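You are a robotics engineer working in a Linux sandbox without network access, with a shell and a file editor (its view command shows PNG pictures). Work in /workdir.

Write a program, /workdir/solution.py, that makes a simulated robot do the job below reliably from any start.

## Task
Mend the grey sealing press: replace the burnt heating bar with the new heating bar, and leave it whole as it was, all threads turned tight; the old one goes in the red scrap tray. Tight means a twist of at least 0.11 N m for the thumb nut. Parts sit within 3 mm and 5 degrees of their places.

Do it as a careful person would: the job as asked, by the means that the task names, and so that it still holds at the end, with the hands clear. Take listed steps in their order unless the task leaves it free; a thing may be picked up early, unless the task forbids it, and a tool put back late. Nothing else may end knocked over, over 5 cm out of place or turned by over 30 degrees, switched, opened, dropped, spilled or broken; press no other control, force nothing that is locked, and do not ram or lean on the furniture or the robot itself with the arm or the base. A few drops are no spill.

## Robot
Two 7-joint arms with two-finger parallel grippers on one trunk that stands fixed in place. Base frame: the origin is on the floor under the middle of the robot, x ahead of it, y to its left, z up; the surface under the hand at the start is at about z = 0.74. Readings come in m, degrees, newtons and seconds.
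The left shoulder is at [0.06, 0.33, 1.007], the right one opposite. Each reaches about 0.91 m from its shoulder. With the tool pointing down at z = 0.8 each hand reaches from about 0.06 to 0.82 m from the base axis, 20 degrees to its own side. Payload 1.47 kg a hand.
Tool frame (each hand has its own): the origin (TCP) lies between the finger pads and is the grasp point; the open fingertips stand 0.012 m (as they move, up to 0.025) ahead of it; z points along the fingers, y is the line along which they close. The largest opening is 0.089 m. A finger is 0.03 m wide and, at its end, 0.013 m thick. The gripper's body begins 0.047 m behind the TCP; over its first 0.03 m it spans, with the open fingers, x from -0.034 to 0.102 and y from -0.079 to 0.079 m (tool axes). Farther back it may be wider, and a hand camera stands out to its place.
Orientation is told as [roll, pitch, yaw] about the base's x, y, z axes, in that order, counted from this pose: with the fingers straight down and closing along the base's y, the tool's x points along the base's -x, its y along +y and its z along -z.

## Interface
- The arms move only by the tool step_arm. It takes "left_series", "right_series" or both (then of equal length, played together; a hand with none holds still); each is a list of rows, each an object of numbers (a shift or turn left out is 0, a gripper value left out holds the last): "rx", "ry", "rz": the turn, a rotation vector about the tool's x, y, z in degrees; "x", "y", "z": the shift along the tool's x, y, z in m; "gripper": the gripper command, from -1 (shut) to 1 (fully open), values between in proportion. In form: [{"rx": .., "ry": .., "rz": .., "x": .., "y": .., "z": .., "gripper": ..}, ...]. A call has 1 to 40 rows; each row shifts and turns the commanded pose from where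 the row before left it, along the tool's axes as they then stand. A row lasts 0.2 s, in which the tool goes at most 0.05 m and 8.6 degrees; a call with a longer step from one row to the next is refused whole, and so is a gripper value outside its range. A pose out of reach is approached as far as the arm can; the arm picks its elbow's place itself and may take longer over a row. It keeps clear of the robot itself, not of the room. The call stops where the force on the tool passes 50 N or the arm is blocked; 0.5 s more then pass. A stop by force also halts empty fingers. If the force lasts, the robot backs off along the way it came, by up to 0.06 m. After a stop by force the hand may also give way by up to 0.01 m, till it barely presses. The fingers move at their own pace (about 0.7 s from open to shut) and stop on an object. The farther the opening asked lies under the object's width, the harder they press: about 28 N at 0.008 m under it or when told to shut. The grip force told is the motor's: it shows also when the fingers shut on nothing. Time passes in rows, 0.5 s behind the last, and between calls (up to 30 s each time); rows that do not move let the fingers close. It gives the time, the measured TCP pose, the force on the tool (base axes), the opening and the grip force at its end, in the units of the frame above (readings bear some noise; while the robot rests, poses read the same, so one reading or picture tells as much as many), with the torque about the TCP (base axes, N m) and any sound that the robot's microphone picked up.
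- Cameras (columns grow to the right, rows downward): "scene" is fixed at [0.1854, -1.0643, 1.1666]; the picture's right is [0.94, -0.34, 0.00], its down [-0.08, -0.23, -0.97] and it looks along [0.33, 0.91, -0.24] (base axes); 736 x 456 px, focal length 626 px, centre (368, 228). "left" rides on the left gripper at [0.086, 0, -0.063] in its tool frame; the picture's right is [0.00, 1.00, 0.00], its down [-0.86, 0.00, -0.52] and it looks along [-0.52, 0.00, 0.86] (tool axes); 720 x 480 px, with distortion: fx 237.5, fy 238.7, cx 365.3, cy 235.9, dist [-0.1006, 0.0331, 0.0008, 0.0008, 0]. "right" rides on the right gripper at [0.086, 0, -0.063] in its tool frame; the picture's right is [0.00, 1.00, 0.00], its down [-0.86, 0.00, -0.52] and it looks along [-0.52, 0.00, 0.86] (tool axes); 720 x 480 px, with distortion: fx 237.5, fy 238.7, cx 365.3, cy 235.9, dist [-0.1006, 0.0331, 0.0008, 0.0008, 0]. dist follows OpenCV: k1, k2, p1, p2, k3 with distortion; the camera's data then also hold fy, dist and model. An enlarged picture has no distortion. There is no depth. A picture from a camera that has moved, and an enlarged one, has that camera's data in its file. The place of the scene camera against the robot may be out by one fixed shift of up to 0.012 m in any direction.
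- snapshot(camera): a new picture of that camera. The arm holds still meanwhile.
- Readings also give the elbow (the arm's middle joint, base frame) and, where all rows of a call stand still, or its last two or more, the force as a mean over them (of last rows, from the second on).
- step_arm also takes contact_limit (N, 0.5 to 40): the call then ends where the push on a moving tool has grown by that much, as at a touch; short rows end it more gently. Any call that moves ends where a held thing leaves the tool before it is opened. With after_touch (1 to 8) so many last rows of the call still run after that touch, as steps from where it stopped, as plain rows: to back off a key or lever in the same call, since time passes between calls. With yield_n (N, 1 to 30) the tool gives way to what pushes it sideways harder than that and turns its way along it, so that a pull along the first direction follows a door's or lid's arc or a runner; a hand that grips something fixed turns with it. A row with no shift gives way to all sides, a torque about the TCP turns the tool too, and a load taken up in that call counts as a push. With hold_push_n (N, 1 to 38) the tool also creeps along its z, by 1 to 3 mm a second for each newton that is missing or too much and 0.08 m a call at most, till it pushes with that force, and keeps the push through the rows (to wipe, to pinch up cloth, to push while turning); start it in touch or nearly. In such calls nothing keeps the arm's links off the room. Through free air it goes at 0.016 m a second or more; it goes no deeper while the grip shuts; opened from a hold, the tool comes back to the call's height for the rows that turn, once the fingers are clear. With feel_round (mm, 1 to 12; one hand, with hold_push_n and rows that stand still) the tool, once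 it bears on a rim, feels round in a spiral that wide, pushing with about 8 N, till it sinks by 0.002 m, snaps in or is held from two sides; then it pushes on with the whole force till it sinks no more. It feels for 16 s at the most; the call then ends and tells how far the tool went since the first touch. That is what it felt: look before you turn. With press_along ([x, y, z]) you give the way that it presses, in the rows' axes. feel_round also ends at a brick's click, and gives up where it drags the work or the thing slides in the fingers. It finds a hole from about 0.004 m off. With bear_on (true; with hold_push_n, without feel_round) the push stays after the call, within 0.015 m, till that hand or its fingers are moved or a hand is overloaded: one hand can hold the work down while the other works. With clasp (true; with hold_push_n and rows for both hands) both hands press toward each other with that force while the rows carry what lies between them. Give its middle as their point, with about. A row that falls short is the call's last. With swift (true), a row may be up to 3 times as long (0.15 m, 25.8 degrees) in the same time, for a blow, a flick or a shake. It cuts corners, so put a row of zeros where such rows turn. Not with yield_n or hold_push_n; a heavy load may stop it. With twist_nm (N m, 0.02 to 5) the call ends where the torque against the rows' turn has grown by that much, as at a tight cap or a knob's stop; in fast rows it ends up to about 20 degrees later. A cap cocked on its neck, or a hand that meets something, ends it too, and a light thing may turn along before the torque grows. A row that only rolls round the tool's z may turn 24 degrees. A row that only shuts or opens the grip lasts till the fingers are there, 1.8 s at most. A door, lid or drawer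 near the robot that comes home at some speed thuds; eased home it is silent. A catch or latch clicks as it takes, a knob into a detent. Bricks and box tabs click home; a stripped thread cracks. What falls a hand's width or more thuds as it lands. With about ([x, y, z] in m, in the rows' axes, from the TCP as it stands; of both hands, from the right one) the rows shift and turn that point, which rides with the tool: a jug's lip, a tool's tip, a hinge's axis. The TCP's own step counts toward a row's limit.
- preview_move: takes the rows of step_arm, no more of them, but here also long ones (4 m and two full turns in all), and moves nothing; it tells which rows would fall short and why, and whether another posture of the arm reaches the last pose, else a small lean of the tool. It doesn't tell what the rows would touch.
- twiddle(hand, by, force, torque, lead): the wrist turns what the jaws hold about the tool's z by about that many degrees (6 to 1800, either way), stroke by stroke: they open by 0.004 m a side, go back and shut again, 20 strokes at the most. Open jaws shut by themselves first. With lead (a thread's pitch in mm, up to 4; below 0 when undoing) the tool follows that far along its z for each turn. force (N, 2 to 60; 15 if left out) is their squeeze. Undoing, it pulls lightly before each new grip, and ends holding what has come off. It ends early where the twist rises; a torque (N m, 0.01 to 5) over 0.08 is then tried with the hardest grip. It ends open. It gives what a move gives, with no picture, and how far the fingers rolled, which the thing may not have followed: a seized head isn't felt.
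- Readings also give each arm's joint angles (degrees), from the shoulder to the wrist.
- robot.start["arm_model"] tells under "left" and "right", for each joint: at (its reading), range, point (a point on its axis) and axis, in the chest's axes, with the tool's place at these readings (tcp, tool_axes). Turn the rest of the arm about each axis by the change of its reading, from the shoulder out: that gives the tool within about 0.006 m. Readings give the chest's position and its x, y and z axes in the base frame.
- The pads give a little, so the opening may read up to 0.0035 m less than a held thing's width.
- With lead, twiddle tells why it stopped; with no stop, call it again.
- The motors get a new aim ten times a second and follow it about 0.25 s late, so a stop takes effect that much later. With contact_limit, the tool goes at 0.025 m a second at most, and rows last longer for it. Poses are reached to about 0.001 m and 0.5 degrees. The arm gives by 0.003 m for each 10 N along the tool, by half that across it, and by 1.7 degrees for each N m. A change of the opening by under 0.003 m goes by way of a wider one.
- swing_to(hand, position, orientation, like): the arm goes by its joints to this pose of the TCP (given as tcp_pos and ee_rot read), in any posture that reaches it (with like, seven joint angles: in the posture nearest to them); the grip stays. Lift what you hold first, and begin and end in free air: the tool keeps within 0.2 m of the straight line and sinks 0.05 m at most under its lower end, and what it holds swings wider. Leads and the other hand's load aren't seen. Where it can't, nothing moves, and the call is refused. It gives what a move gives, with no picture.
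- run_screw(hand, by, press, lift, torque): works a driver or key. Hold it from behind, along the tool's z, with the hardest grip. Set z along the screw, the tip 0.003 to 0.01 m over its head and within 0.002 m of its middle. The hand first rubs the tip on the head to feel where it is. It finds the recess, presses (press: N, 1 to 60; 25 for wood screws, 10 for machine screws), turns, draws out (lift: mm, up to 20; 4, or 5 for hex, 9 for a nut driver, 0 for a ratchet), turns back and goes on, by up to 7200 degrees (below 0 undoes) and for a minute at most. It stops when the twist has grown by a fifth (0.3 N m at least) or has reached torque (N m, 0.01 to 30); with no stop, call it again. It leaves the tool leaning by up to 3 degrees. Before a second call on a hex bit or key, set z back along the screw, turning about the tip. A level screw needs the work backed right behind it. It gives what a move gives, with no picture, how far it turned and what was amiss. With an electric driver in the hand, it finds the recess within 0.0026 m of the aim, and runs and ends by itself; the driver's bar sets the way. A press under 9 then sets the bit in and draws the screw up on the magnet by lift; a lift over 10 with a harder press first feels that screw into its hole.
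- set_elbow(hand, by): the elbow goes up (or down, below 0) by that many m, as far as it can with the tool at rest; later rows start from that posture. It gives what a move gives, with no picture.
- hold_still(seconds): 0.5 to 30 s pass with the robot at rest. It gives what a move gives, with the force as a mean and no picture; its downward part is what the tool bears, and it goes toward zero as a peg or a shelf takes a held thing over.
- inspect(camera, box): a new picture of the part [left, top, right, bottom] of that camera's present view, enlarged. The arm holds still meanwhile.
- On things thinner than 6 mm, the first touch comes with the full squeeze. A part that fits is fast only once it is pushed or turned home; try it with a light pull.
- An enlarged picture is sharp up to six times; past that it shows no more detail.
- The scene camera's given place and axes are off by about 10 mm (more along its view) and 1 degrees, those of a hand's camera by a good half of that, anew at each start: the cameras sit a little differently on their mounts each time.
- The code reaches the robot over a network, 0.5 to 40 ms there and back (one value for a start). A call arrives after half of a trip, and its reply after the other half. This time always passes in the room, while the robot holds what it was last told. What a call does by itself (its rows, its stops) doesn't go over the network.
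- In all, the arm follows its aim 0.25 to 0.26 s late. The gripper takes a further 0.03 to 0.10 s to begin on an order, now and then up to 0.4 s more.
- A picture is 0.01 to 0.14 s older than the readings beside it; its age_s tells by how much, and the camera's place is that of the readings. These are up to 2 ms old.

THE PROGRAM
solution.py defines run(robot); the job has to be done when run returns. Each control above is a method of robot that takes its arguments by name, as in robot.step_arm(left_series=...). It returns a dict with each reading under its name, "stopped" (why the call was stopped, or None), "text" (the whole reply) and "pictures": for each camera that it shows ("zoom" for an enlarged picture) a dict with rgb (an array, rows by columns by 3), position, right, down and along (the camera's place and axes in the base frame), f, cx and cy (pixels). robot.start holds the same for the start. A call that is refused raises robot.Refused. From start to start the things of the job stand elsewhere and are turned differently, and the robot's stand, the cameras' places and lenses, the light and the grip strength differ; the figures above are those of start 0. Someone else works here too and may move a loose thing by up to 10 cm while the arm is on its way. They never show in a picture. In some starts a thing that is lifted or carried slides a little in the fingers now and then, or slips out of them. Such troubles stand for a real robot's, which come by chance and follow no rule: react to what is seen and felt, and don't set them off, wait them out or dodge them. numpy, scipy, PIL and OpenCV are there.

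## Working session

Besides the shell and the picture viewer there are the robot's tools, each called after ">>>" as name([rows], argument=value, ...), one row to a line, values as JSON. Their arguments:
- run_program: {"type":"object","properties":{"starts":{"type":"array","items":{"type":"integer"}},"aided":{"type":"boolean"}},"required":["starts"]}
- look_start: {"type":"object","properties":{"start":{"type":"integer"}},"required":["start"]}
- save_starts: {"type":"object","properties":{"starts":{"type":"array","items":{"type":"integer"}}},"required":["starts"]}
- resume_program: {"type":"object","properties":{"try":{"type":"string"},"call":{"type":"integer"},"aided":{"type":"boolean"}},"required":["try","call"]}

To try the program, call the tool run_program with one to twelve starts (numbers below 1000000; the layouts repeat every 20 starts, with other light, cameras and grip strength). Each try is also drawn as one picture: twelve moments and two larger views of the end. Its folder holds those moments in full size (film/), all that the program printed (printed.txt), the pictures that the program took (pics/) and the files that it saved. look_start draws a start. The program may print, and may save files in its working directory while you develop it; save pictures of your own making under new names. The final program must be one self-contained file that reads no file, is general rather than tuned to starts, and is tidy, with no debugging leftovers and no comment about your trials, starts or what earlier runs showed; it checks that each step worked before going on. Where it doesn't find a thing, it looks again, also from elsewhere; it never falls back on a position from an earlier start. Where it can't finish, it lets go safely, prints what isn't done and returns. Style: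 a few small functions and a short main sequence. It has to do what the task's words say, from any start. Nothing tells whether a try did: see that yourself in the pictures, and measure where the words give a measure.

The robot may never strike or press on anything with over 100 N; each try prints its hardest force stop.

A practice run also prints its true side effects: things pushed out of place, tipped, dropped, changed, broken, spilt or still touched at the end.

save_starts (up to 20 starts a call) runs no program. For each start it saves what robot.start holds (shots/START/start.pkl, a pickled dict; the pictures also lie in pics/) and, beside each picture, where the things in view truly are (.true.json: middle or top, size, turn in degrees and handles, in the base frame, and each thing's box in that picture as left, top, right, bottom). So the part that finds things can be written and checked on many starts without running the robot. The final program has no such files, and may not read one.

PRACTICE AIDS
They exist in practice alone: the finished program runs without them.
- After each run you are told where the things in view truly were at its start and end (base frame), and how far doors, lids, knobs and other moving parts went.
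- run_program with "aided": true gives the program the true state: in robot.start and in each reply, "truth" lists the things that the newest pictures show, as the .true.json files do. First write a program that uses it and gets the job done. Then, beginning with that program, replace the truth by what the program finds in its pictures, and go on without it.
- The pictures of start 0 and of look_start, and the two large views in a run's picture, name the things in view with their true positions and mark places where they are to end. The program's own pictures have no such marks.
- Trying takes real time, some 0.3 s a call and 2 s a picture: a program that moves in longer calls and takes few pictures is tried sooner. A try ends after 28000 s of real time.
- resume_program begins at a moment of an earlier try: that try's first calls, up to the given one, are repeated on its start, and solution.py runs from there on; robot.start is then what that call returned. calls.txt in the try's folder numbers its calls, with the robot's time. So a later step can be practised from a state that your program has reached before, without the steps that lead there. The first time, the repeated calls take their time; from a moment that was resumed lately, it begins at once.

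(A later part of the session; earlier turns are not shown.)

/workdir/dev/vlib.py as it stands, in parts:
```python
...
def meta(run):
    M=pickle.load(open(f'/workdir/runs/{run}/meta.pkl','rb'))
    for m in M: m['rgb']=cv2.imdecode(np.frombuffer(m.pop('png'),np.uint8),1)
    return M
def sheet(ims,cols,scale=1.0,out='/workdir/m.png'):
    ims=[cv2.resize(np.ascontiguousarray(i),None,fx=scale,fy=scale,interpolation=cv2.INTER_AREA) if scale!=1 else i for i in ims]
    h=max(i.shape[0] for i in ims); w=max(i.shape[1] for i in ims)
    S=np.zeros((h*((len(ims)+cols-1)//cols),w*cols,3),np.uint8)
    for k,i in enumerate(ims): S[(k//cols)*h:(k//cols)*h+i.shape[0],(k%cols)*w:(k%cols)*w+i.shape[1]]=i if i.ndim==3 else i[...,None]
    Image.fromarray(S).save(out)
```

```bash
cd /workdir; ls; ls dev runs; cat dev/xlib.py; cat dev/vlib.py
```

```text
dev
m.png
m_scene0.png
m_scene1.png
mont.py
pics
runs
shots
solution.py
start0
summ.py
dev:
ba.py
ba2.py
ba3.py
ba4.py
cal.pkl
e1.py
e2.py
e3.py
e4.py
e5.py
e6.py
e7.py
e8.py
e9.py
eyes.pkl
o1.py
vlib.py
xlib.py

runs:
002_start3
003_start3
004_start3
005_start3
006_start3
007_start3
008_start23
008_start3
008_start43
009_start23
009_start3
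010_start3
011_start1
011_start12
011_start20
011_start3
import numpy as np, cv2, pickle, time
from scipy.spatial.transform import Rotation as Rot
np.set_printoptions(precision=4, suppress=True, linewidth=160)
import builtins
_log=open('log.txt','w')
def print(*a): builtins.print(*a,file=_log,flush=True)
R0=np.diag([-1.,1.,-1.])
def rpy(r,p,y): return Rot.from_euler('xyz',[r,p,y],degrees=True).as_matrix()@R0
def down(y): return rpy(0,0,y)
class W:
    n=0
class Hand:
    def __init__(s,robot,side):
        s.robot=robot; s.side=side; W.last=robot.start; W.truth={}; s.note(robot.start); s.sync()
    def sync(s,g=1.0):
        if g==1: s.cp,s.cR=s.p,s.R
        else:
            s.cp=s.cp+g*(s.p-s.cp); s.cR=s.cR@Rot.from_rotvec(g*Rot.from_matrix(s.cR.T@s.R).as_rotvec()).as_matrix()
    def note(s,r):
        W.last=r
        if r.get('truth'): W.truth=r['truth']
        return r
    def get(s,k): return np.array(W.last[s.side+'_'+k])
    @property
    def p(s): return s.get('tcp_pos')
    @property
    def R(s): return rpy(*s.get('ee_rot'))
    def say(s,tag=''):
        print(f"#{W.n} {tag} t={W.last['time_s']} {s.side} p={s.p} r={s.get('ee_rot')} F={s.get('contact_force')} T={s.get('torque')} w={s.get('gripper_width')} g={s.get('grip_force')} {str(W.last['stopped'] or '')[:70]}", {k:v for k,v in W.last.items() if 'sound' in k or 'heard' in k} or '')
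    def call(s,name,**k):
        W.n+=1
        r=getattr(s.robot,name)(**k)
        if r.get('truth'): W.truth=r['truth']
        if s.side+'_tcp_pos' in r: s.note(r)
        return r
    def rows(s,p,R,step=0.04,turn=8.0):
        p0,Ra=s.cp,s.cR
        rv=Rot.from_matrix(Ra.T@R).as_rotvec(degrees=True)
        n=int(max(1,np.ceil(np.linalg.norm(p-p0)/step),np.ceil(np.linalg.norm(rv)/turn)))
        out=[]
        for i in range(n):
            Ri=Ra@Rot.from_rotvec(rv*i/n,degrees=True).as_matrix()
            d=Ri.T@(p-p0)/n
            out.append(dict(zip(['x','y','z','rx','ry','rz'],map(float,[*d,*(rv/n)]))))
        return out
    def play(s,rows,**k):
        return s.call('step_arm',**{s.side+'_series':rows},**k)
    def go(s,p,R=None,step=0.04,grip=None,**k):
        R=s.cR if R is None else R; p=np.array(p,float)
        rows=s.rows(p,R,step)
        if grip is not None: rows[0]['gripper']=grip/0.089*2-1
        for i in range(0,len(rows),40):
            r=s.play(rows[i:i+40],**k)
            if r['stopped']: break
        s.cp,s.cR=p,R
        s.sync(1.0 if r['stopped'] else 0.2)
        return r
    def grip(s,w): return s.play([{'gripper':w/0.089*2-1}])
    def still(s,t=0.5): return s.call('hold_still',seconds=t)
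    def snap(s,cam=None): 
        r=s.call('snapshot',camera=cam or s.side); return r
    def zoom(s,box,cam=None): return s.call('inspect',camera=cam or s.side,box=[int(b) for b in box])
    def zoom_at(s,P,mag,pic):
        d=np.array(P)-pic['position']; z=d@pic['along']; x=d@pic['right']/z; y=d@pic['down']/z
        H,Wd=pic['rgb'].shape[:2]
        if 'dist' in pic:
            r2=x*x+y*y; k=1+pic['dist'][0]*r2+pic['dist'][1]*r2*r2; x*=k;y*=k
        u=pic['cx']+pic['f']*x; v=pic['cy']+pic['f']*y
        w,h=Wd/mag/2,H/mag/2
        u=np.clip(u,w,Wd-w); v=np.clip(v,h,H-h)
        return s.zoom([u-w,v-h,u+w,v+h],cam=None if 'dist' in pic else 'scene')
def things(t):
    if isinstance(t,dict): t=t.get('things',t)
    return t

Z=np.array([0,0,1.])
def vec(a): return np.array([np.cos(np.radians(a)),np.sin(np.radians(a)),0])
def look(h,P,mags):
    pic=h.snap()['pictures'][h.side]
    for q,m in zip(P,mags): h.zoom_at(q,m,pic)
def extra():
    print('   ',[l for l in W.last['text'].split('\n') if not l.startswith(('left_','right_','chest','time'))])
def tr(*names):
    print('    truth',[(t['name'][:9],t['centre'],t['yaw'],t['tilt']) for t in W.truth if any(n in t['name'] for n in names) and 'centre' in t])
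def turn(h,by,rise,step=20,**k):
    n=int(np.ceil(abs(by)/step))
    r=h.play([{'rz':by/n,'z':-rise/n}]*n,**k)
    h.cR=h.cR@Rot.from_euler('z',by,degrees=True).as_matrix(); h.cp=h.cp+Z*rise
    if r['stopped']: h.sync()
    return r
def js(h,tag=''): print(tag,W.last['time_s'],h.p,h.get('ee_rot'),h.get('joint angles'),h.get('elbow')[2])
def settle(h,p,R=None,tol=0.0007,n=4):
    p=np.array(p,float); R=h.cR if R is None else R
    h.go(p,R)
    for i in range(n):
        if np.abs(h.p-p).max()<tol: break
        h.sync(0.6); h.go(p,R)
META=[]
def campic(h):
    p0=h.robot.start['pictures'][h.side]; R=h.R
    return dict(position=h.p+R@[0.086,0,-0.063],right=R@[0,1,0],down=R@[-0.856,0,-0.517],along=R@[-0.517,0,0.856],**{k:p0[k] for k in ('f','cx','cy','dist','rgb')})
def rec(h,tag,P=None,mag=None,box=None):
    if box is not None: r=h.zoom(box); pic=r['pictures']['zoom']
    elif P is None: r=h.snap(); pic=r['pictures'][h.side]
    else: r=h.zoom_at(P,mag,campic(h)); pic=r['pictures']['zoom']
    pic=dict(pic); pic['png']=cv2.imencode('.png',pic.pop('rgb'))[1].tobytes()
    META.append(dict(pic,tag=tag,side=h.side,p=h.p,R=h.R,w=float(h.get('gripper_width')),truth=r.get('truth')))
def save(): pickle.dump(META,open('meta.pkl','wb'))
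def T(name,t): return [x for x in t if x['name']==name]
import numpy as np, cv2, pickle, json, glob
from PIL import Image
np.set_printoptions(precision=4, suppress=True, linewidth=160)
def loadpic(path):
    d=json.load(open(path[:-4]+'.json')); d={k:(np.array(v) if isinstance(v,list) else v) for k,v in d.items()}
    d['rgb']=np.array(Image.open(path).convert('RGB')); return d
def project(pic,P):
    d=np.asarray(P)-pic['position']; z=d@pic['along']; zz=np.maximum(z,1e-6); x=d@pic['right']/zz; y=d@pic['down']/zz
    ok=z>0.01
    if 'dist' in pic:
        k1,k2,p1,p2,k3=pic['dist']; r2=x*x+y*y; k=1+k1*r2+k2*r2*r2; ok=ok&(r2<5)
        x,y=x*k+2*p1*x*y+p2*(r2+2*x*x), y*k+p1*(r2+2*y*y)+2*p2*x*y
    return np.stack([np.where(ok,pic['cx']+pic['f']*x,-1e4),np.where(ok,pic['cy']+pic.get('fy',pic['f'])*y,-1e4)],-1)
def ortho(pic,z,x0,x1,y0,y1,res):
    xs=np.arange(x1,x0,-res); ys=np.arange(y1,y0,-res)
    X,Y=np.meshgrid(xs,ys,indexing='ij'); uv=project(pic,np.stack([X,Y,np.full_like(X,z)],-1)).astype(np.float32)
    return cv2.remap(pic['rgb'],uv[...,0],uv[...,1],cv2.INTER_LINEAR)
def meta(run):
    M=pickle.load(open(f'/workdir/runs/{run}/meta.pkl','rb'))
    for m in M: m['rgb']=cv2.imdecode(np.frombuffer(m.pop('png'),np.uint8),1)
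    return M
def sheet(ims,cols,scale=1.0,out='/workdir/m.png'):
    ims=[cv2.resize(np.ascontiguousarray(i),None,fx=scale,fy=scale,interpolation=cv2.INTER_AREA) if scale!=1 else i for i in ims]
    h=max(i.shape[0] for i in ims); w=max(i.shape[1] for i in ims)
    S=np.zeros((h*((len(ims)+cols-1)//cols),w*cols,3),np.uint8)
    for k,i in enumerate(ims): S[(k//cols)*h:(k//cols)*h+i.shape[0],(k%cols)*w:(k%cols)*w+i.shape[1]]=i if i.ndim==3 else i[...,None]
    Image.fromarray(S).save(out)
```

```bash
cd /workdir; cat dev/e9.py; cat dev/ba4.py; cat summ.py; cat mont.py
```

```text
def calib(h,bar,sg):
    c=np.array(bar['centre']); c[2]=0.761; u=vec(bar['yaw'])
    for k,(r,p,y,z) in enumerate([(0,0,0,0.93),(0,0,50,0.93),(0,0,100,0.95),(0,0,150,0.93),(22,0,90,0.94),(-22,0,90,0.94),(0,-22,20,0.96),(0,20,20,0.94),(0,0,60,1.05)]):
        Rm=rpy(0,0,sg*y)@Rot.from_euler('xy',[r,p],degrees=True).as_matrix()
        d=(z-0.761)
        h.go(c-Rm[:,2]*d-Rm[:,0]*0.04,Rm); h.still(0.5)
        for e in (-1,1): rec(h,f'eye{e}',c+e*0.082*u,6)
        if k in (0,8):
            rec(h,'wide')
            rec(h,'fingL',box=[110,260,350,420]); rec(h,'fingR',box=[380,260,620,420])
def run(robot):
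    R=Hand(robot,'right'); L=Hand(robot,'left'); t=robot.start['truth']
    bar=T('new heating bar',t)[0]; cov=T('cloth cover',t)[0]; c=np.array(cov['centre'])*[1,1,0]; th=cov['yaw']; u=vec(th); v=vec(th+90)
    R.go([0.5,-0.25,1.05]); L.go([0.5,0.2,1.05]); R.still(); rec(R,'survey'); rec(L,'survey')
    R.go([0.35,-0.4,1.05])
    calib(L,bar,1); L.go([0.35,0.42,1.05],down(0))
    calib(R,bar,-1)
    R.go(c+Z*0.95+0.08*u,down(th),grip=0.06); R.still(); rec(R,'armhover'); rec(R,'handle',c+0.11*u+Z*0.849,3)
    R.go(c+Z*0.95-0.11*u); R.still(); rec(R,'hinge'); rec(R,'hinge',c-0.17*u+Z*0.835,4)
    R.go(c+Z*0.93); settle(R,c+Z*0.838); R.grip(0); R.still(); rec(R,'armseat'); rec(R,'armseat',box=[245,0,485,160]); rec(R,'armseat',box=[305,350,425,430])
    R.go(c+Z*0.87,step=0.005); R.go(c+Z*0.92); R.still();  rec(R,'armheld'); rec(R,'armheld',box=[245,0,485,160]); rec(R,'armheld',box=[305,350,425,430])
    q=np.array([0.5,min(T('red scrap tray',t)[0]['centre'][1]-0.15,-0.385),0])
    R.go(q+Z*0.92,down(0)); R.go(q+Z*0.79)
    R.go(q+Z*0.74,step=0.004,contact_limit=4); R.say('put')
    R.grip(0.05); R.go(q+Z*0.95); R.still(); rec(R,'parked'); 
    R.go(q+Z*0.87+[-0.1,0.12,0],down(90-180)); R.still(); rec(R,'parked'); rec(R,'parkside',q+[-0.15,0,0.765],3)
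    R.go(q+Z*0.87+[0.06,0.12,0],down(90-180)); R.still(); rec(R,'parkside',q+[0.1,0,0.765],2.5)
    R.go(c+Z*0.92-0.11*u,down(th),grip=0.089); R.still(); rec(R,'fork'); rec(R,'fork',c-0.17*u+Z*0.835,4);rec(R,'nutL',c-0.116*u+Z*0.81,4)
    R.go(c+Z*0.90-0.17*u-0.03*v,down(th+90)); R.still(); rec(R,'fork',c-0.17*u+Z*0.825,3.5);rec(R,'nutL',c-0.116*u+Z*0.81,4)
    R.go(c+Z*0.90+0.12*u-0.0*v,down(th+90)); R.still(); rec(R,'nutR',c+0.116*u+Z*0.81,3)
    R.go(c+Z*0.90+0.17*u,down(th)); R.still(); rec(R,'nutR',c+0.116*u+Z*0.81,3)
    R.go(c+Z*0.95+0.02*u,down(th)); R.still(); rec(R,'press'); rec(R,'nutL',c-0.116*u+Z*0.81,4); rec(R,'nutR',c+0.116*u+Z*0.81,6)
    save()
from ba import *
import sys
NOM=np.array([[0,1,0],[-0.8559,0,-0.5172],[-0.5172,0,0.8559]]).T
def cam(m,src):
    A=axes(m); p=m['position']
    if src in('tcp',): A=m['R']@NOM
    if src in('tcp','mix'): p=m['p']+A@NOM.T@[0.086,0,-0.063]
    return p,A
def plane(m,pts,x,src,z):
    p,A=cam(m,src); B=A@Rot.from_rotvec(x[3:6]).as_matrix(); p=p+A@x[:3]
    a=(pts[:,0]-m['cx'])/m['f']; b=(pts[:,1]-m['cy'])/m['f']
    L=np.zeros(6); L[:len(x)-6]=x[6:]
    r2=a*a+b*b; k=1+L[0]+L[1]*r2
    d=np.c_[a*k+L[2],b*k*(1+L[4])+L[3],np.ones(len(a))]@B.T
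    return (p+d*((z-p[2])/d[:,2])[:,None])[:,:2]
def circ(P):
    o=P.mean(0); P=P-o; s=np.linalg.lstsq(np.c_[2*P,np.ones(len(P))],(P*P).sum(1),rcond=None)[0]; return s[:2]+o, np.sqrt(s[2]+s[:2]@s[:2])
try: D=pickle.load(open('eyes.pkl','rb'))
except:
  D={}
  for run in ['011_start1','011_start3','011_start12','011_start20']:
    M=meta(run); bar=[t for m in M for t in m['truth'] if t['name']=='new heating bar'][0]
    c=np.array(bar['centre']); c[2]=0.761; a=np.radians(bar['yaw']); u=np.array([np.cos(a),np.sin(a),0])
    for side in ('left','right'):
        obs=[]
        for m in M:
            if m['tag'].startswith('eye') and m['side']==side:
                e=int(m['tag'][3:]); pts=ring(m,c+e*0.082*u)
                if pts is not None and len(pts)>60: obs.append(({k:v for k,v in m.items() if k not in('rgb','truth')},e,pts))
        D[run,side]=(c,u,obs)
  pickle.dump(D,open('eyes.pkl','wb'))
if __name__=='__main__':
 for src,nl in [('cam',0),('tcp',0),('mix',0),('cam',2),('cam',5)]:
  print(src,nl)
  for (run,side),(c,u,obs) in D.items():
    x0=np.r_[(c-0.082*u)[:2],(c+0.082*u)[:2],0.761,np.zeros(6+nl)]
    def res0(x): return np.concatenate([(circ(plane(m,pts,x[5:],src,x[4]))[0]-(x[0:2] if e<0 else x[2:4]))*1000 for m,e,pts in obs])
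    x=least_squares(res0,x0,loss='soft_l1',f_scale=0.2,x_scale=0.001).x
    rr=[circ(plane(m,pts,x[5:],src,x[4]))[1]*1000 for m,e,pts in obs]
    print('  ',run[9:],side[0],(x[5:8]*1000).round(1),np.degrees(x[8:11]).round(2),x[11:].round(3),'len %.4f z %.4f rms %.3f r %.2f %.2f'%(np.linalg.norm(x[0:2]-x[2:4]),x[4],res0(x).std(),np.mean(rr),np.std(rr)))
import json,pickle,glob
for s in range(20):
    d={}
    for c in ['scene','left','right']:
        for t in json.load(open(f'shots/{s}/pics/000_{c}.true.json'))['things']:
            k=(t['name'],tuple(t.get('centre',t.get('top'))))
            d.setdefault(k,[t,''])[1]+=c[0]
    st=pickle.load(open(f'shots/{s}/start.pkl','rb'))
    print('---',s,st['left_tcp_pos'],st['right_tcp_pos'],st['pictures']['scene']['position'], st['chest position'] if 'chest position' in st else '')
    for k,(t,c) in sorted(d.items()):
        if any(w in k[0] for w in ['press','heating','cover','nut','red scrap','rest']): print('  ',k[0],k[1],t['size'],t['yaw'],c)
    print('   other:',[ (k[0],k[1][:2]) for k in d if not any(w in k[0] for w in ['press','heating','cover','nut','scrap','rest'])])
print(st.keys())
import sys
from PIL import Image
out,cols=sys.argv[1],int(sys.argv[2]); fs=sys.argv[3:]
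ims=[Image.open(f).convert('RGB') for f in fs]
w=max(i.width for i in ims);h=max(i.height for i in ims)
W=Image.new('RGB',(w*cols,h*((len(ims)+cols-1)//cols)))
for k,i in enumerate(ims): W.paste(i,((k%cols)*w,(k//cols)*h))
W.save(out)
```

View /workdir/start0/pics/000_scene.png

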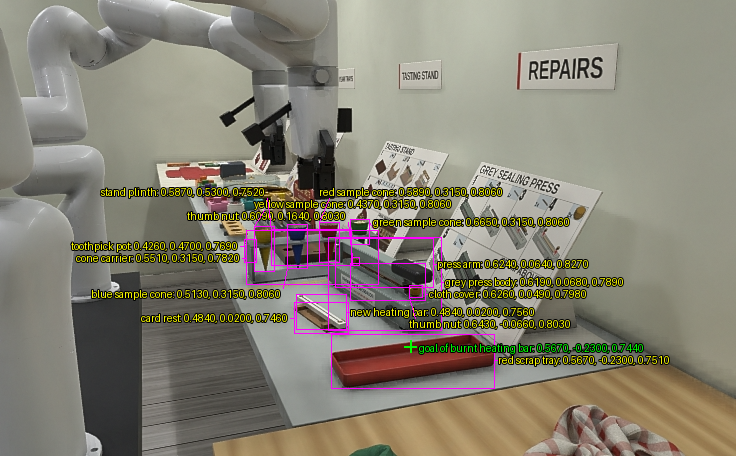

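View /workdir/start0/pics/000_right.png

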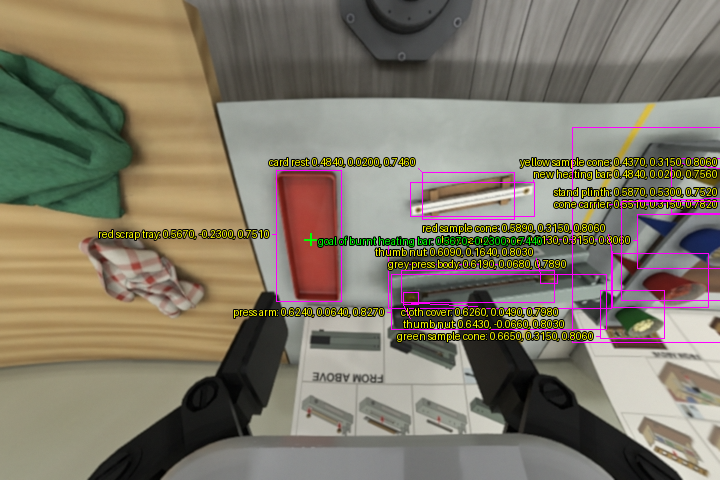

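```bash
cd /workdir/dev; cat ba.py | head -60; python3 -c "
from vlib import *
M=meta('011_start3')
sheet([M[i]['rgb'] for i in [0,1,50,52,54,57]],2,1.0)
"; cd ..; python3 summ.py | head -70
```

```text
from vlib import *
from scipy.optimize import least_squares
from scipy.spatial.transform import Rotation as Rot
from scipy.ndimage import map_coordinates
def axes(m): 
    U,_,Vt=np.linalg.svd(np.stack([m['right'],m['down'],m['along']],1)); return U@Vt
def corrected(m,c):
    A=axes(m); B=A@Rot.from_rotvec(c[3:]).as_matrix()
    return dict(m,position=m['position']+A@c[:3],right=B[:,0],down=B[:,1],along=B[:,2])
def ring(m,P):
    rgb=m['rgb'].astype(np.float32)+5
    y=(np.minimum(rgb[...,0],rgb[...,1])-rgb[...,2])/rgb.max(2)
    med=np.median(y); y=cv2.GaussianBlur(y-med,(0,0),0.8)
    n,lab,st,cen=cv2.connectedComponentsWithStats((y>0.25).astype(np.uint8))
    uv=project(m,P); d=np.linalg.norm(P-m['position']); r=m['f']*0.005/d
    best=None
    for i in range(1,n):
        if 0.7*r*r<st[i,4]<6*r*r and np.linalg.norm(cen[i]+.5-uv)<4*r:
            cnt=max(cv2.findContours((lab==i).astype(np.uint8),cv2.RETR_EXTERNAL,cv2.CHAIN_APPROX_NONE)[0],key=len)
            h=cv2.convexHull(cnt)[:,0].astype(np.float32)
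            if len(h)<8: continue
            (cx,cy),(a,b),an=cv2.fitEllipse(h)
            t=np.linspace(0,2*np.pi,90,endpoint=False); an=np.radians(an)
            e=np.c_[a/2*np.cos(t),b/2*np.sin(t)]@np.array([[np.cos(an),np.sin(an)],[-np.sin(an),np.cos(an)]])
            nn=e/np.linalg.norm(e,axis=1)[:,None]; s=np.arange(-3,3.01,0.1)
            pts=np.array([cx,cy])+e[:,None]+nn[:,None]*s[None,:,None]
            v=map_coordinates(cv2.GaussianBlur(rgb[...,2],(0,0),0.8),[pts[...,1],pts[...,0]],order=3); g=np.gradient(v,axis=1); k=g.argmax(1)
            ok=(k>0)&(k<len(s)-1)&(g.max(1)>0.5*np.median(g.max(1)))
            if best is None or st[i,4]>best[0]: best=(st[i,4],pts[np.arange(90),k][ok]+0.5)
    return None if best is None else best[1]
def onplane(m,uv,z):
    d=m['along']+np.outer((uv[:,0]-m['cx'])/m['f'],m['right'])+np.outer((uv[:,1]-m['cy'])/m['f'],m['down'])
    return m['position']+d*((z-m['position'][2])/d[:,2])[:,None]
CAL={}
if __name__=='__main__':
  for run in ['011_start1','011_start3','011_start12','011_start20']:
    M=meta(run); bar=[t for m in M for t in m['truth'] if t['name']=='new heating bar'][0]
    c=np.array(bar['centre']); c[2]=0.761; a=np.radians(bar['yaw']); u=np.array([np.cos(a),np.sin(a),0])
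    for side in ('left','right'):
        obs=[]
        for m in M:
            if m['tag'].startswith('eye') and m['side']==side:
                e=int(m['tag'][3:]); pts=ring(m,c+e*0.082*u)
                if pts is not None and len(pts)>60: obs.append((m,e,pts))
        def res(x,split=False):
            out=[]
            for m,e,pts in obs:
                P=onplane(corrected(m,x[:6]),pts,x[10]); q=x[6:8] if e<0 else x[8:10]
                out.append((np.linalg.norm(P[:,:2]-q,axis=1)-x[11])*1000)
            return out if split else np.concatenate(out)
        x0=np.r_[np.zeros(6),(c-0.082*u)[:2],(c+0.082*u)[:2],0.761,0.005]
        def res0(x): return np.concatenate([(onplane(corrected(m,x[:6]),pts,x[10]).mean(0)[:2]-(x[6:8] if e<0 else x[8:10]))*1000 for m,e,pts in obs]+[[x[11]-0.005]])
        x=least_squares(res0,x0,loss='soft_l1',f_scale=0.5,x_scale=0.001).x
        x=least_squares(res,x,loss='cauchy',f_scale=0.1,x_scale=0.001).x
        print(run,side,len(obs),'t mm',x[:3]*1000,'rot deg',np.degrees(x[3:6]),'c',(x[6:8]+x[8:10])/2,c[:2],'len %.5f z %.5f r %.5f rms %.3f'%(np.linalg.norm(x[6:8]-x[8:10]),x[10],x[11],np.median(np.abs(res(x)))*1.48))
        CAL[run,side]=x[:6]
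  pickle.dump(CAL,open('cal.pkl','wb'))
  # pixel convention
  w,z=M[4],M[5]
  for off in (0,0.5):
--- 0 [0.4549, 0.2657, 1.0221] [0.442, -0.1373, 1.0179] [ 0.1854 -1.0643  1.1666] [-0.0001, -0.0002, 1.0069]
   card rest (0.484, 0.02, 0.746) [0.14, 0.044, 0.012] -79.0 slr
   cloth cover (0.626, 0.049, 0.798) [0.258, 0.025, 0.012] -82.0 slr
   grey press body (0.619, 0.068, 0.789) [0.332, 0.088, 0.099] -82.0 slr
   new heating bar (0.484, 0.02, 0.756) [0.184, 0.014, 0.009] -79.0 slr
   press arm (0.624, 0.064, 0.827) [0.33, 0.052, 0.045] -82.0 slr
   red scrap tray (0.567, -0.23, 0.751) [0.245, 0.085, 0.022] 178.0 slr
   thumb nut (0.609, 0.164, 0.803) [0.023, 0.023, 0.016] -82.0 slr
   thumb nut (0.643, -0.066, 0.803) [0.023, 0.023, 0.016] -82.0 slr
   other: [('yellow sample cone', (0.437, 0.315)), ('blue sample cone', (0.513, 0.315)), ('red sample cone', (0.589, 0.315)), ('cone carrier', (0.551, 0.315)), ('green sample cone', (0.665, 0.315)), ('toothpick pot', (0.426, 0.47)), ('stand plinth', (0.587, 0.53))]
--- 1 [0.3914, 0.2467, 1.0524] [0.451, -0.1039, 1.0063] [-0.1682 -0.8024  1.3695] [0.0001, 0.0002, 1.0069]
   card rest (0.385, 0.078, 0.746) [0.14, 0.044, 0.012] -96.0 slr
   cloth cover (0.546, 0.083, 0.798) [0.258, 0.025, 0.012] -77.0 slr
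   grey press body (0.537, 0.101, 0.789) [0.332, 0.088, 0.099] -77.0 slr
   new heating bar (0.385, 0.078, 0.756) [0.184, 0.014, 0.009] -96.0 slr
   press arm (0.542, 0.097, 0.827) [0.33, 0.052, 0.045] -77.0 slr
   red scrap tray (0.496, -0.171, 0.751) [0.245, 0.085, 0.022] 162.0 slr
   thumb nut (0.52, 0.196, 0.803) [0.023, 0.023, 0.016] -77.0 slr
   thumb nut (0.572, -0.03, 0.803) [0.023, 0.023, 0.016] -77.0 slr
   other: [('yellow sample cone', (0.387, 0.365)), ('blue sample cone', (0.463, 0.365)), ('red sample cone', (0.539, 0.365)), ('cone carrier', (0.501, 0.365)), ('green sample cone', (0.615, 0.365)), ('leaflet', (0.789, -0.05)), ('toothpick pot', (0.376, 0.52))]
--- 2 [0.438, 0.1496, 1.0552] [0.3933, -0.2441, 1.0719] [0.2405 0.7177 1.3156] [-0.0001, 0.0001, 1.0069]
   card rest (0.47, 0.267, 0.746) [0.14, 0.044, 0.012] -112.0 slr
   cloth cover (0.613, -0.07, 0.798) [0.258, 0.025, 0.012] -105.0 slr
   grey press body (0.614, -0.05, 0.789) [0.332, 0.088, 0.099] -105.0 slr
   new heating bar (0.47, 0.267, 0.756) [0.184, 0.014, 0.009] -112.0 slr
   press arm (0.617, -0.056, 0.827) [0.33, 0.052, 0.045] -105.0 slr
   red scrap tray (0.46, -0.033, 0.751) [0.245, 0.085, 0.022] -87.0 slr
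   thumb nut (0.582, -0.182, 0.803) [0.023, 0.023, 0.016] -105.0 slr
   thumb nut (0.643, 0.042, 0.803) [0.023, 0.023, 0.016] -105.0 slr
   other: [('yellow sample cone', (0.437, 0.415)), ('blue sample cone', (0.513, 0.415)), ('red sample cone', (0.589, 0.415)), ('green t-shirt', (0.406, -0.485)), ('cone carrier', (0.551, 0.415)), ('green sample cone', (0.665, 0.415)), ('leaflet', (0.821, 0.084))]
--- 3 [0.3808, 0.0904, 1.0882] [0.3461, -0.1831, 1.1088] [ 0.1281 -0.6497  1.3145] [0.0, 0.0, 1.007]
   card rest (0.474, 0.069, 0.746) [0.14, 0.044, 0.012] -62.0 slr
   cloth cover (0.619, -0.061, 0.798) [0.258, 0.025, 0.012] -88.0 slr
   grey press body (0.615, -0.041, 0.789) [0.332, 0.088, 0.099] -88.0 slr
   new heating bar (0.474, 0.069, 0.756) [0.184, 0.014, 0.009] -62.0 slr
   press arm (0.619, -0.046, 0.827) [0.33, 0.052, 0.045] -88.0 slr
   red scrap tray (0.442, -0.162, 0.751) [0.245, 0.085, 0.022] -59.0 slr
   thumb nut (0.616, 0.055, 0.803) [0.023, 0.023, 0.016] -88.0 slr
   thumb nut (0.623, -0.177, 0.803) [0.023, 0.023, 0.016] -88.0 slr
   other: [('yellow sample cone', (0.387, 0.315)), ('blue sample cone', (0.463, 0.315)), ('red sample cone', (0.539, 0.315)), ('cone carrier', (0.501, 0.315)), ('green sample cone', (0.615, 0.315))]
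--- 4 [0.3479, 0.1797, 1.101] [0.5892, -0.2697, 0.999] [-0.0408 -1.0094  1.0962] [-0.0, -0.0, 1.007]
   card rest (0.491, 0.153, 0.746) [0.14, 0.044, 0.012] -75.0 slr
   cloth cover (0.616, 0.012, 0.798) [0.258, 0.025, 0.012] -88.0 slr
   grey press body (0.612, 0.032, 0.789) [0.332, 0.088, 0.099] -88.0 slr
   new heating bar (0.491, 0.153, 0.756) [0.184, 0.014, 0.009] -75.0 slr
   press arm (0.616, 0.027, 0.827) [0.33, 0.052, 0.045] -88.0 slr
   red scrap tray (0.434, -0.154, 0.751) [0.245, 0.085, 0.022] -90.0 slr
   thumb nut (0.612, 0.128, 0.803) [0.023, 0.023, 0.016] -88.0 slr
   thumb nut (0.621, -0.104, 0.803) [0.023, 0.023, 0.016] -88.0 slr
   other: [('yellow sample cone', (0.437, 0.315)), ('blue sample cone', (0.513, 0.315)), ('leaflet', (0.84, -0.043)), ('red checked tea towel', (0.643, -0.567)), ('red sample cone', (0.589, 0.315)), ('cone carrier', (0.551, 0.315)), ('green t-shirt', (0.406, -0.585))]
--- 5 [0.369, 0.2793, 1.0722] [0.4525, -0.097, 1.0447] [ 0.1121 -0.7602  1.5172] [-0.0001, 0.0001, 1.0068]
   card rest (0.449, 0.296, 0.746) [0.14, 0.044, 0.012] -111.0 slr
   cloth cover (0.619, 0.091, 0.798) [0.258, 0.025, 0.012] -75.0 slr
   grey press body (0.61, 0.109, 0.789) [0.332, 0.088, 0.099] -75.0 slr
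   new heating bar (0.449, 0.296, 0.756) [0.184, 0.014, 0.009] -111.0 slr
   press arm (0.616, 0.106, 0.827) [0.33, 0.052, 0.045] -75.0 slr
   red scrap tray (0.436, -0.018, 0.751) [0.245, 0.085, 0.022] -101.0 slr
   thumb nut (0.589, 0.203, 0.803) [0.023, 0.023, 0.016] -75.0 slr
   thumb nut (0.65, -0.021, 0.803) [0.023, 0.023, 0.016] -75.0 slr
   other: [('yellow sample cone', (0.437, 0.465)), ('blue sample cone', (0.513, 0.465)), ('red sample cone', (0.589, 0.465)), ('cone carrier', (0.551, 0.465)), ('green sample cone', (0.665, 0.465)), ('green t-shirt', (0.406, -0.435))]
--- 6 [0.4081, 0.2185, 1.0523] [0.4394, -0.1451, 1.0464] [0.0791 0.6692 1.093 ] [-0.0, 0.0003, 1.0069]
   card rest (0.493, 0.186, 0.746) [0.14, 0.044, 0.012] -89.0 slr
   cloth cover (0.611, 0.044, 0.798) [0.258, 0.025, 0.012] -93.0 slr
   grey press body (0.608, 0.064, 0.789) [0.332, 0.088, 0.099] -93.0 slr
   new heating bar (0.493, 0.186, 0.756) [0.184, 0.014, 0.009] -89.0 slr
   press arm (0.612, 0.059, 0.827) [0.33, 0.052, 0.045] -93.0 slr
   red scrap tray (0.486, -0.091, 0.751) [0.245, 0.085, 0.022] -88.0 slr
   thumb nut (0.606, -0.072, 0.803) [0.023, 0.023, 0.016] -93.0 slr
   thumb nut (0.616, 0.16, 0.803) [0.023, 0.023, 0.016] -93.0 slr
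   other: [('yellow sample cone', (0.487, 0.415)), ('blue sample cone', (0.563, 0.415)), ('red sample cone', (0.639, 0.415)), ('cone carrier', (0.601, 0.415)), ('green sample cone', (0.715, 0.415)), ('green t-shirt', (0.456, -0.485))]Traceback (most recent call last):
  File "/workdir/summ.py", line 9, in <module>
    print('---',s,st['left_tcp_pos'],st['right_tcp_pos'],st['pictures']['scene']['position'], st['chest position'] if 'chest position' in st else '')
    ~~~~~^^^^^^^^^^^^^^^^^^^^^^^^^^^^^^^^^^^^^^^^^^^^^^^^^^^^^^^^^^^^^^^^^^^^^^^^^^^^^^^^^^^^^^^^^^^^^^^^^^^^^^^^^^^^^^^^^^^^^^^^^^^^^^^^^^^^^^^^^^^^
BrokenPipeError: [Errno 32] Broken pipe
```

View /workdir/m.png

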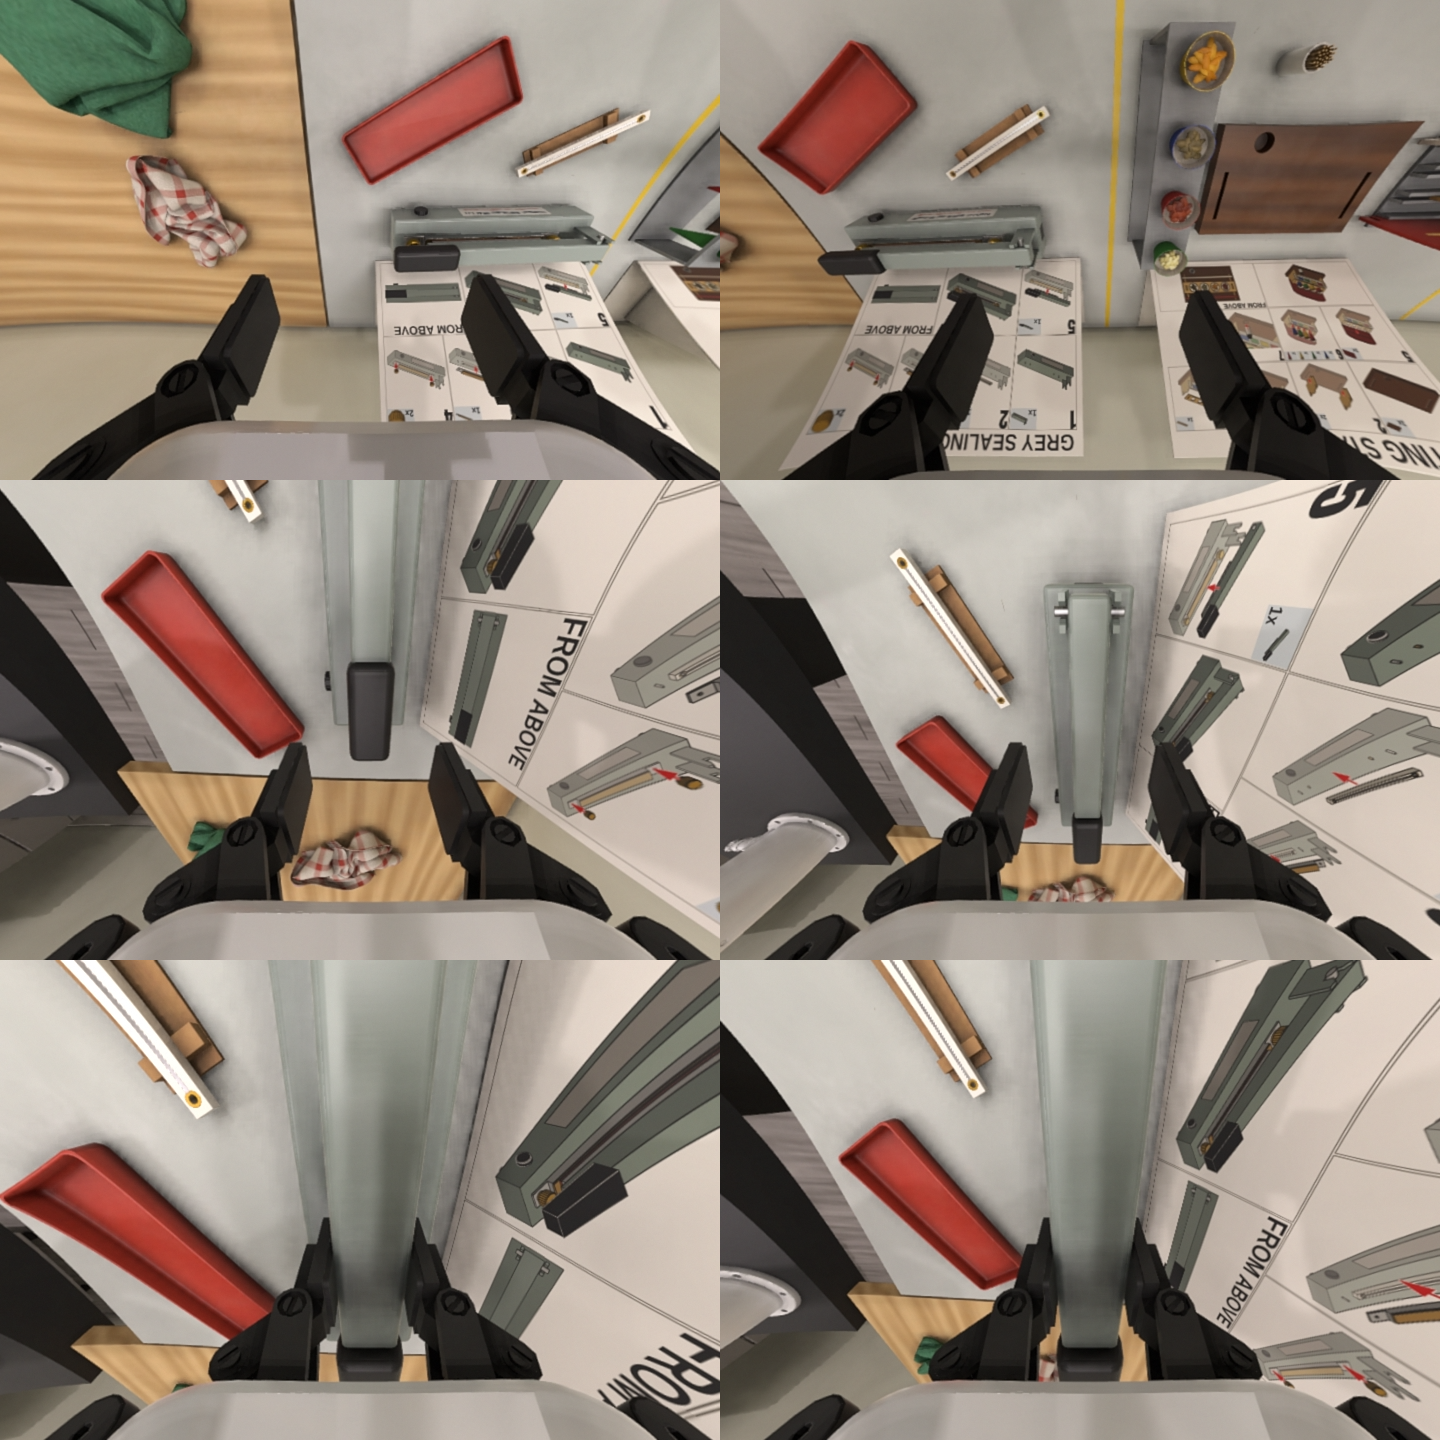

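```bash
cd /workdir/dev; python3 -c "
from vlib import *
M=meta('011_start3')
sheet([M[i]['rgb'] for i in [53,60,61,62,64,65,66,67,68,69,71,73]],3,0.75)
"; cd ..; ls runs/010_start3/pics | grep png | tr '\n' ' '
```

```text
154_right.png 155_zoom.png 156_zoom.png 161_right.png 162_zoom.png 163_zoom.png 164_zoom.png 168_right.png 169_zoom.png 170_zoom.png 171_zoom.png 177_right.png 179_right.png 180_zoom.png 181_zoom.png 182_zoom.png 188_right.png 189_zoom.png 190_zoom.png 194_right.png 200_right.png 202_right.png 203_zoom.png 204_zoom.png 207_zoom.png 208_zoom.png 
```

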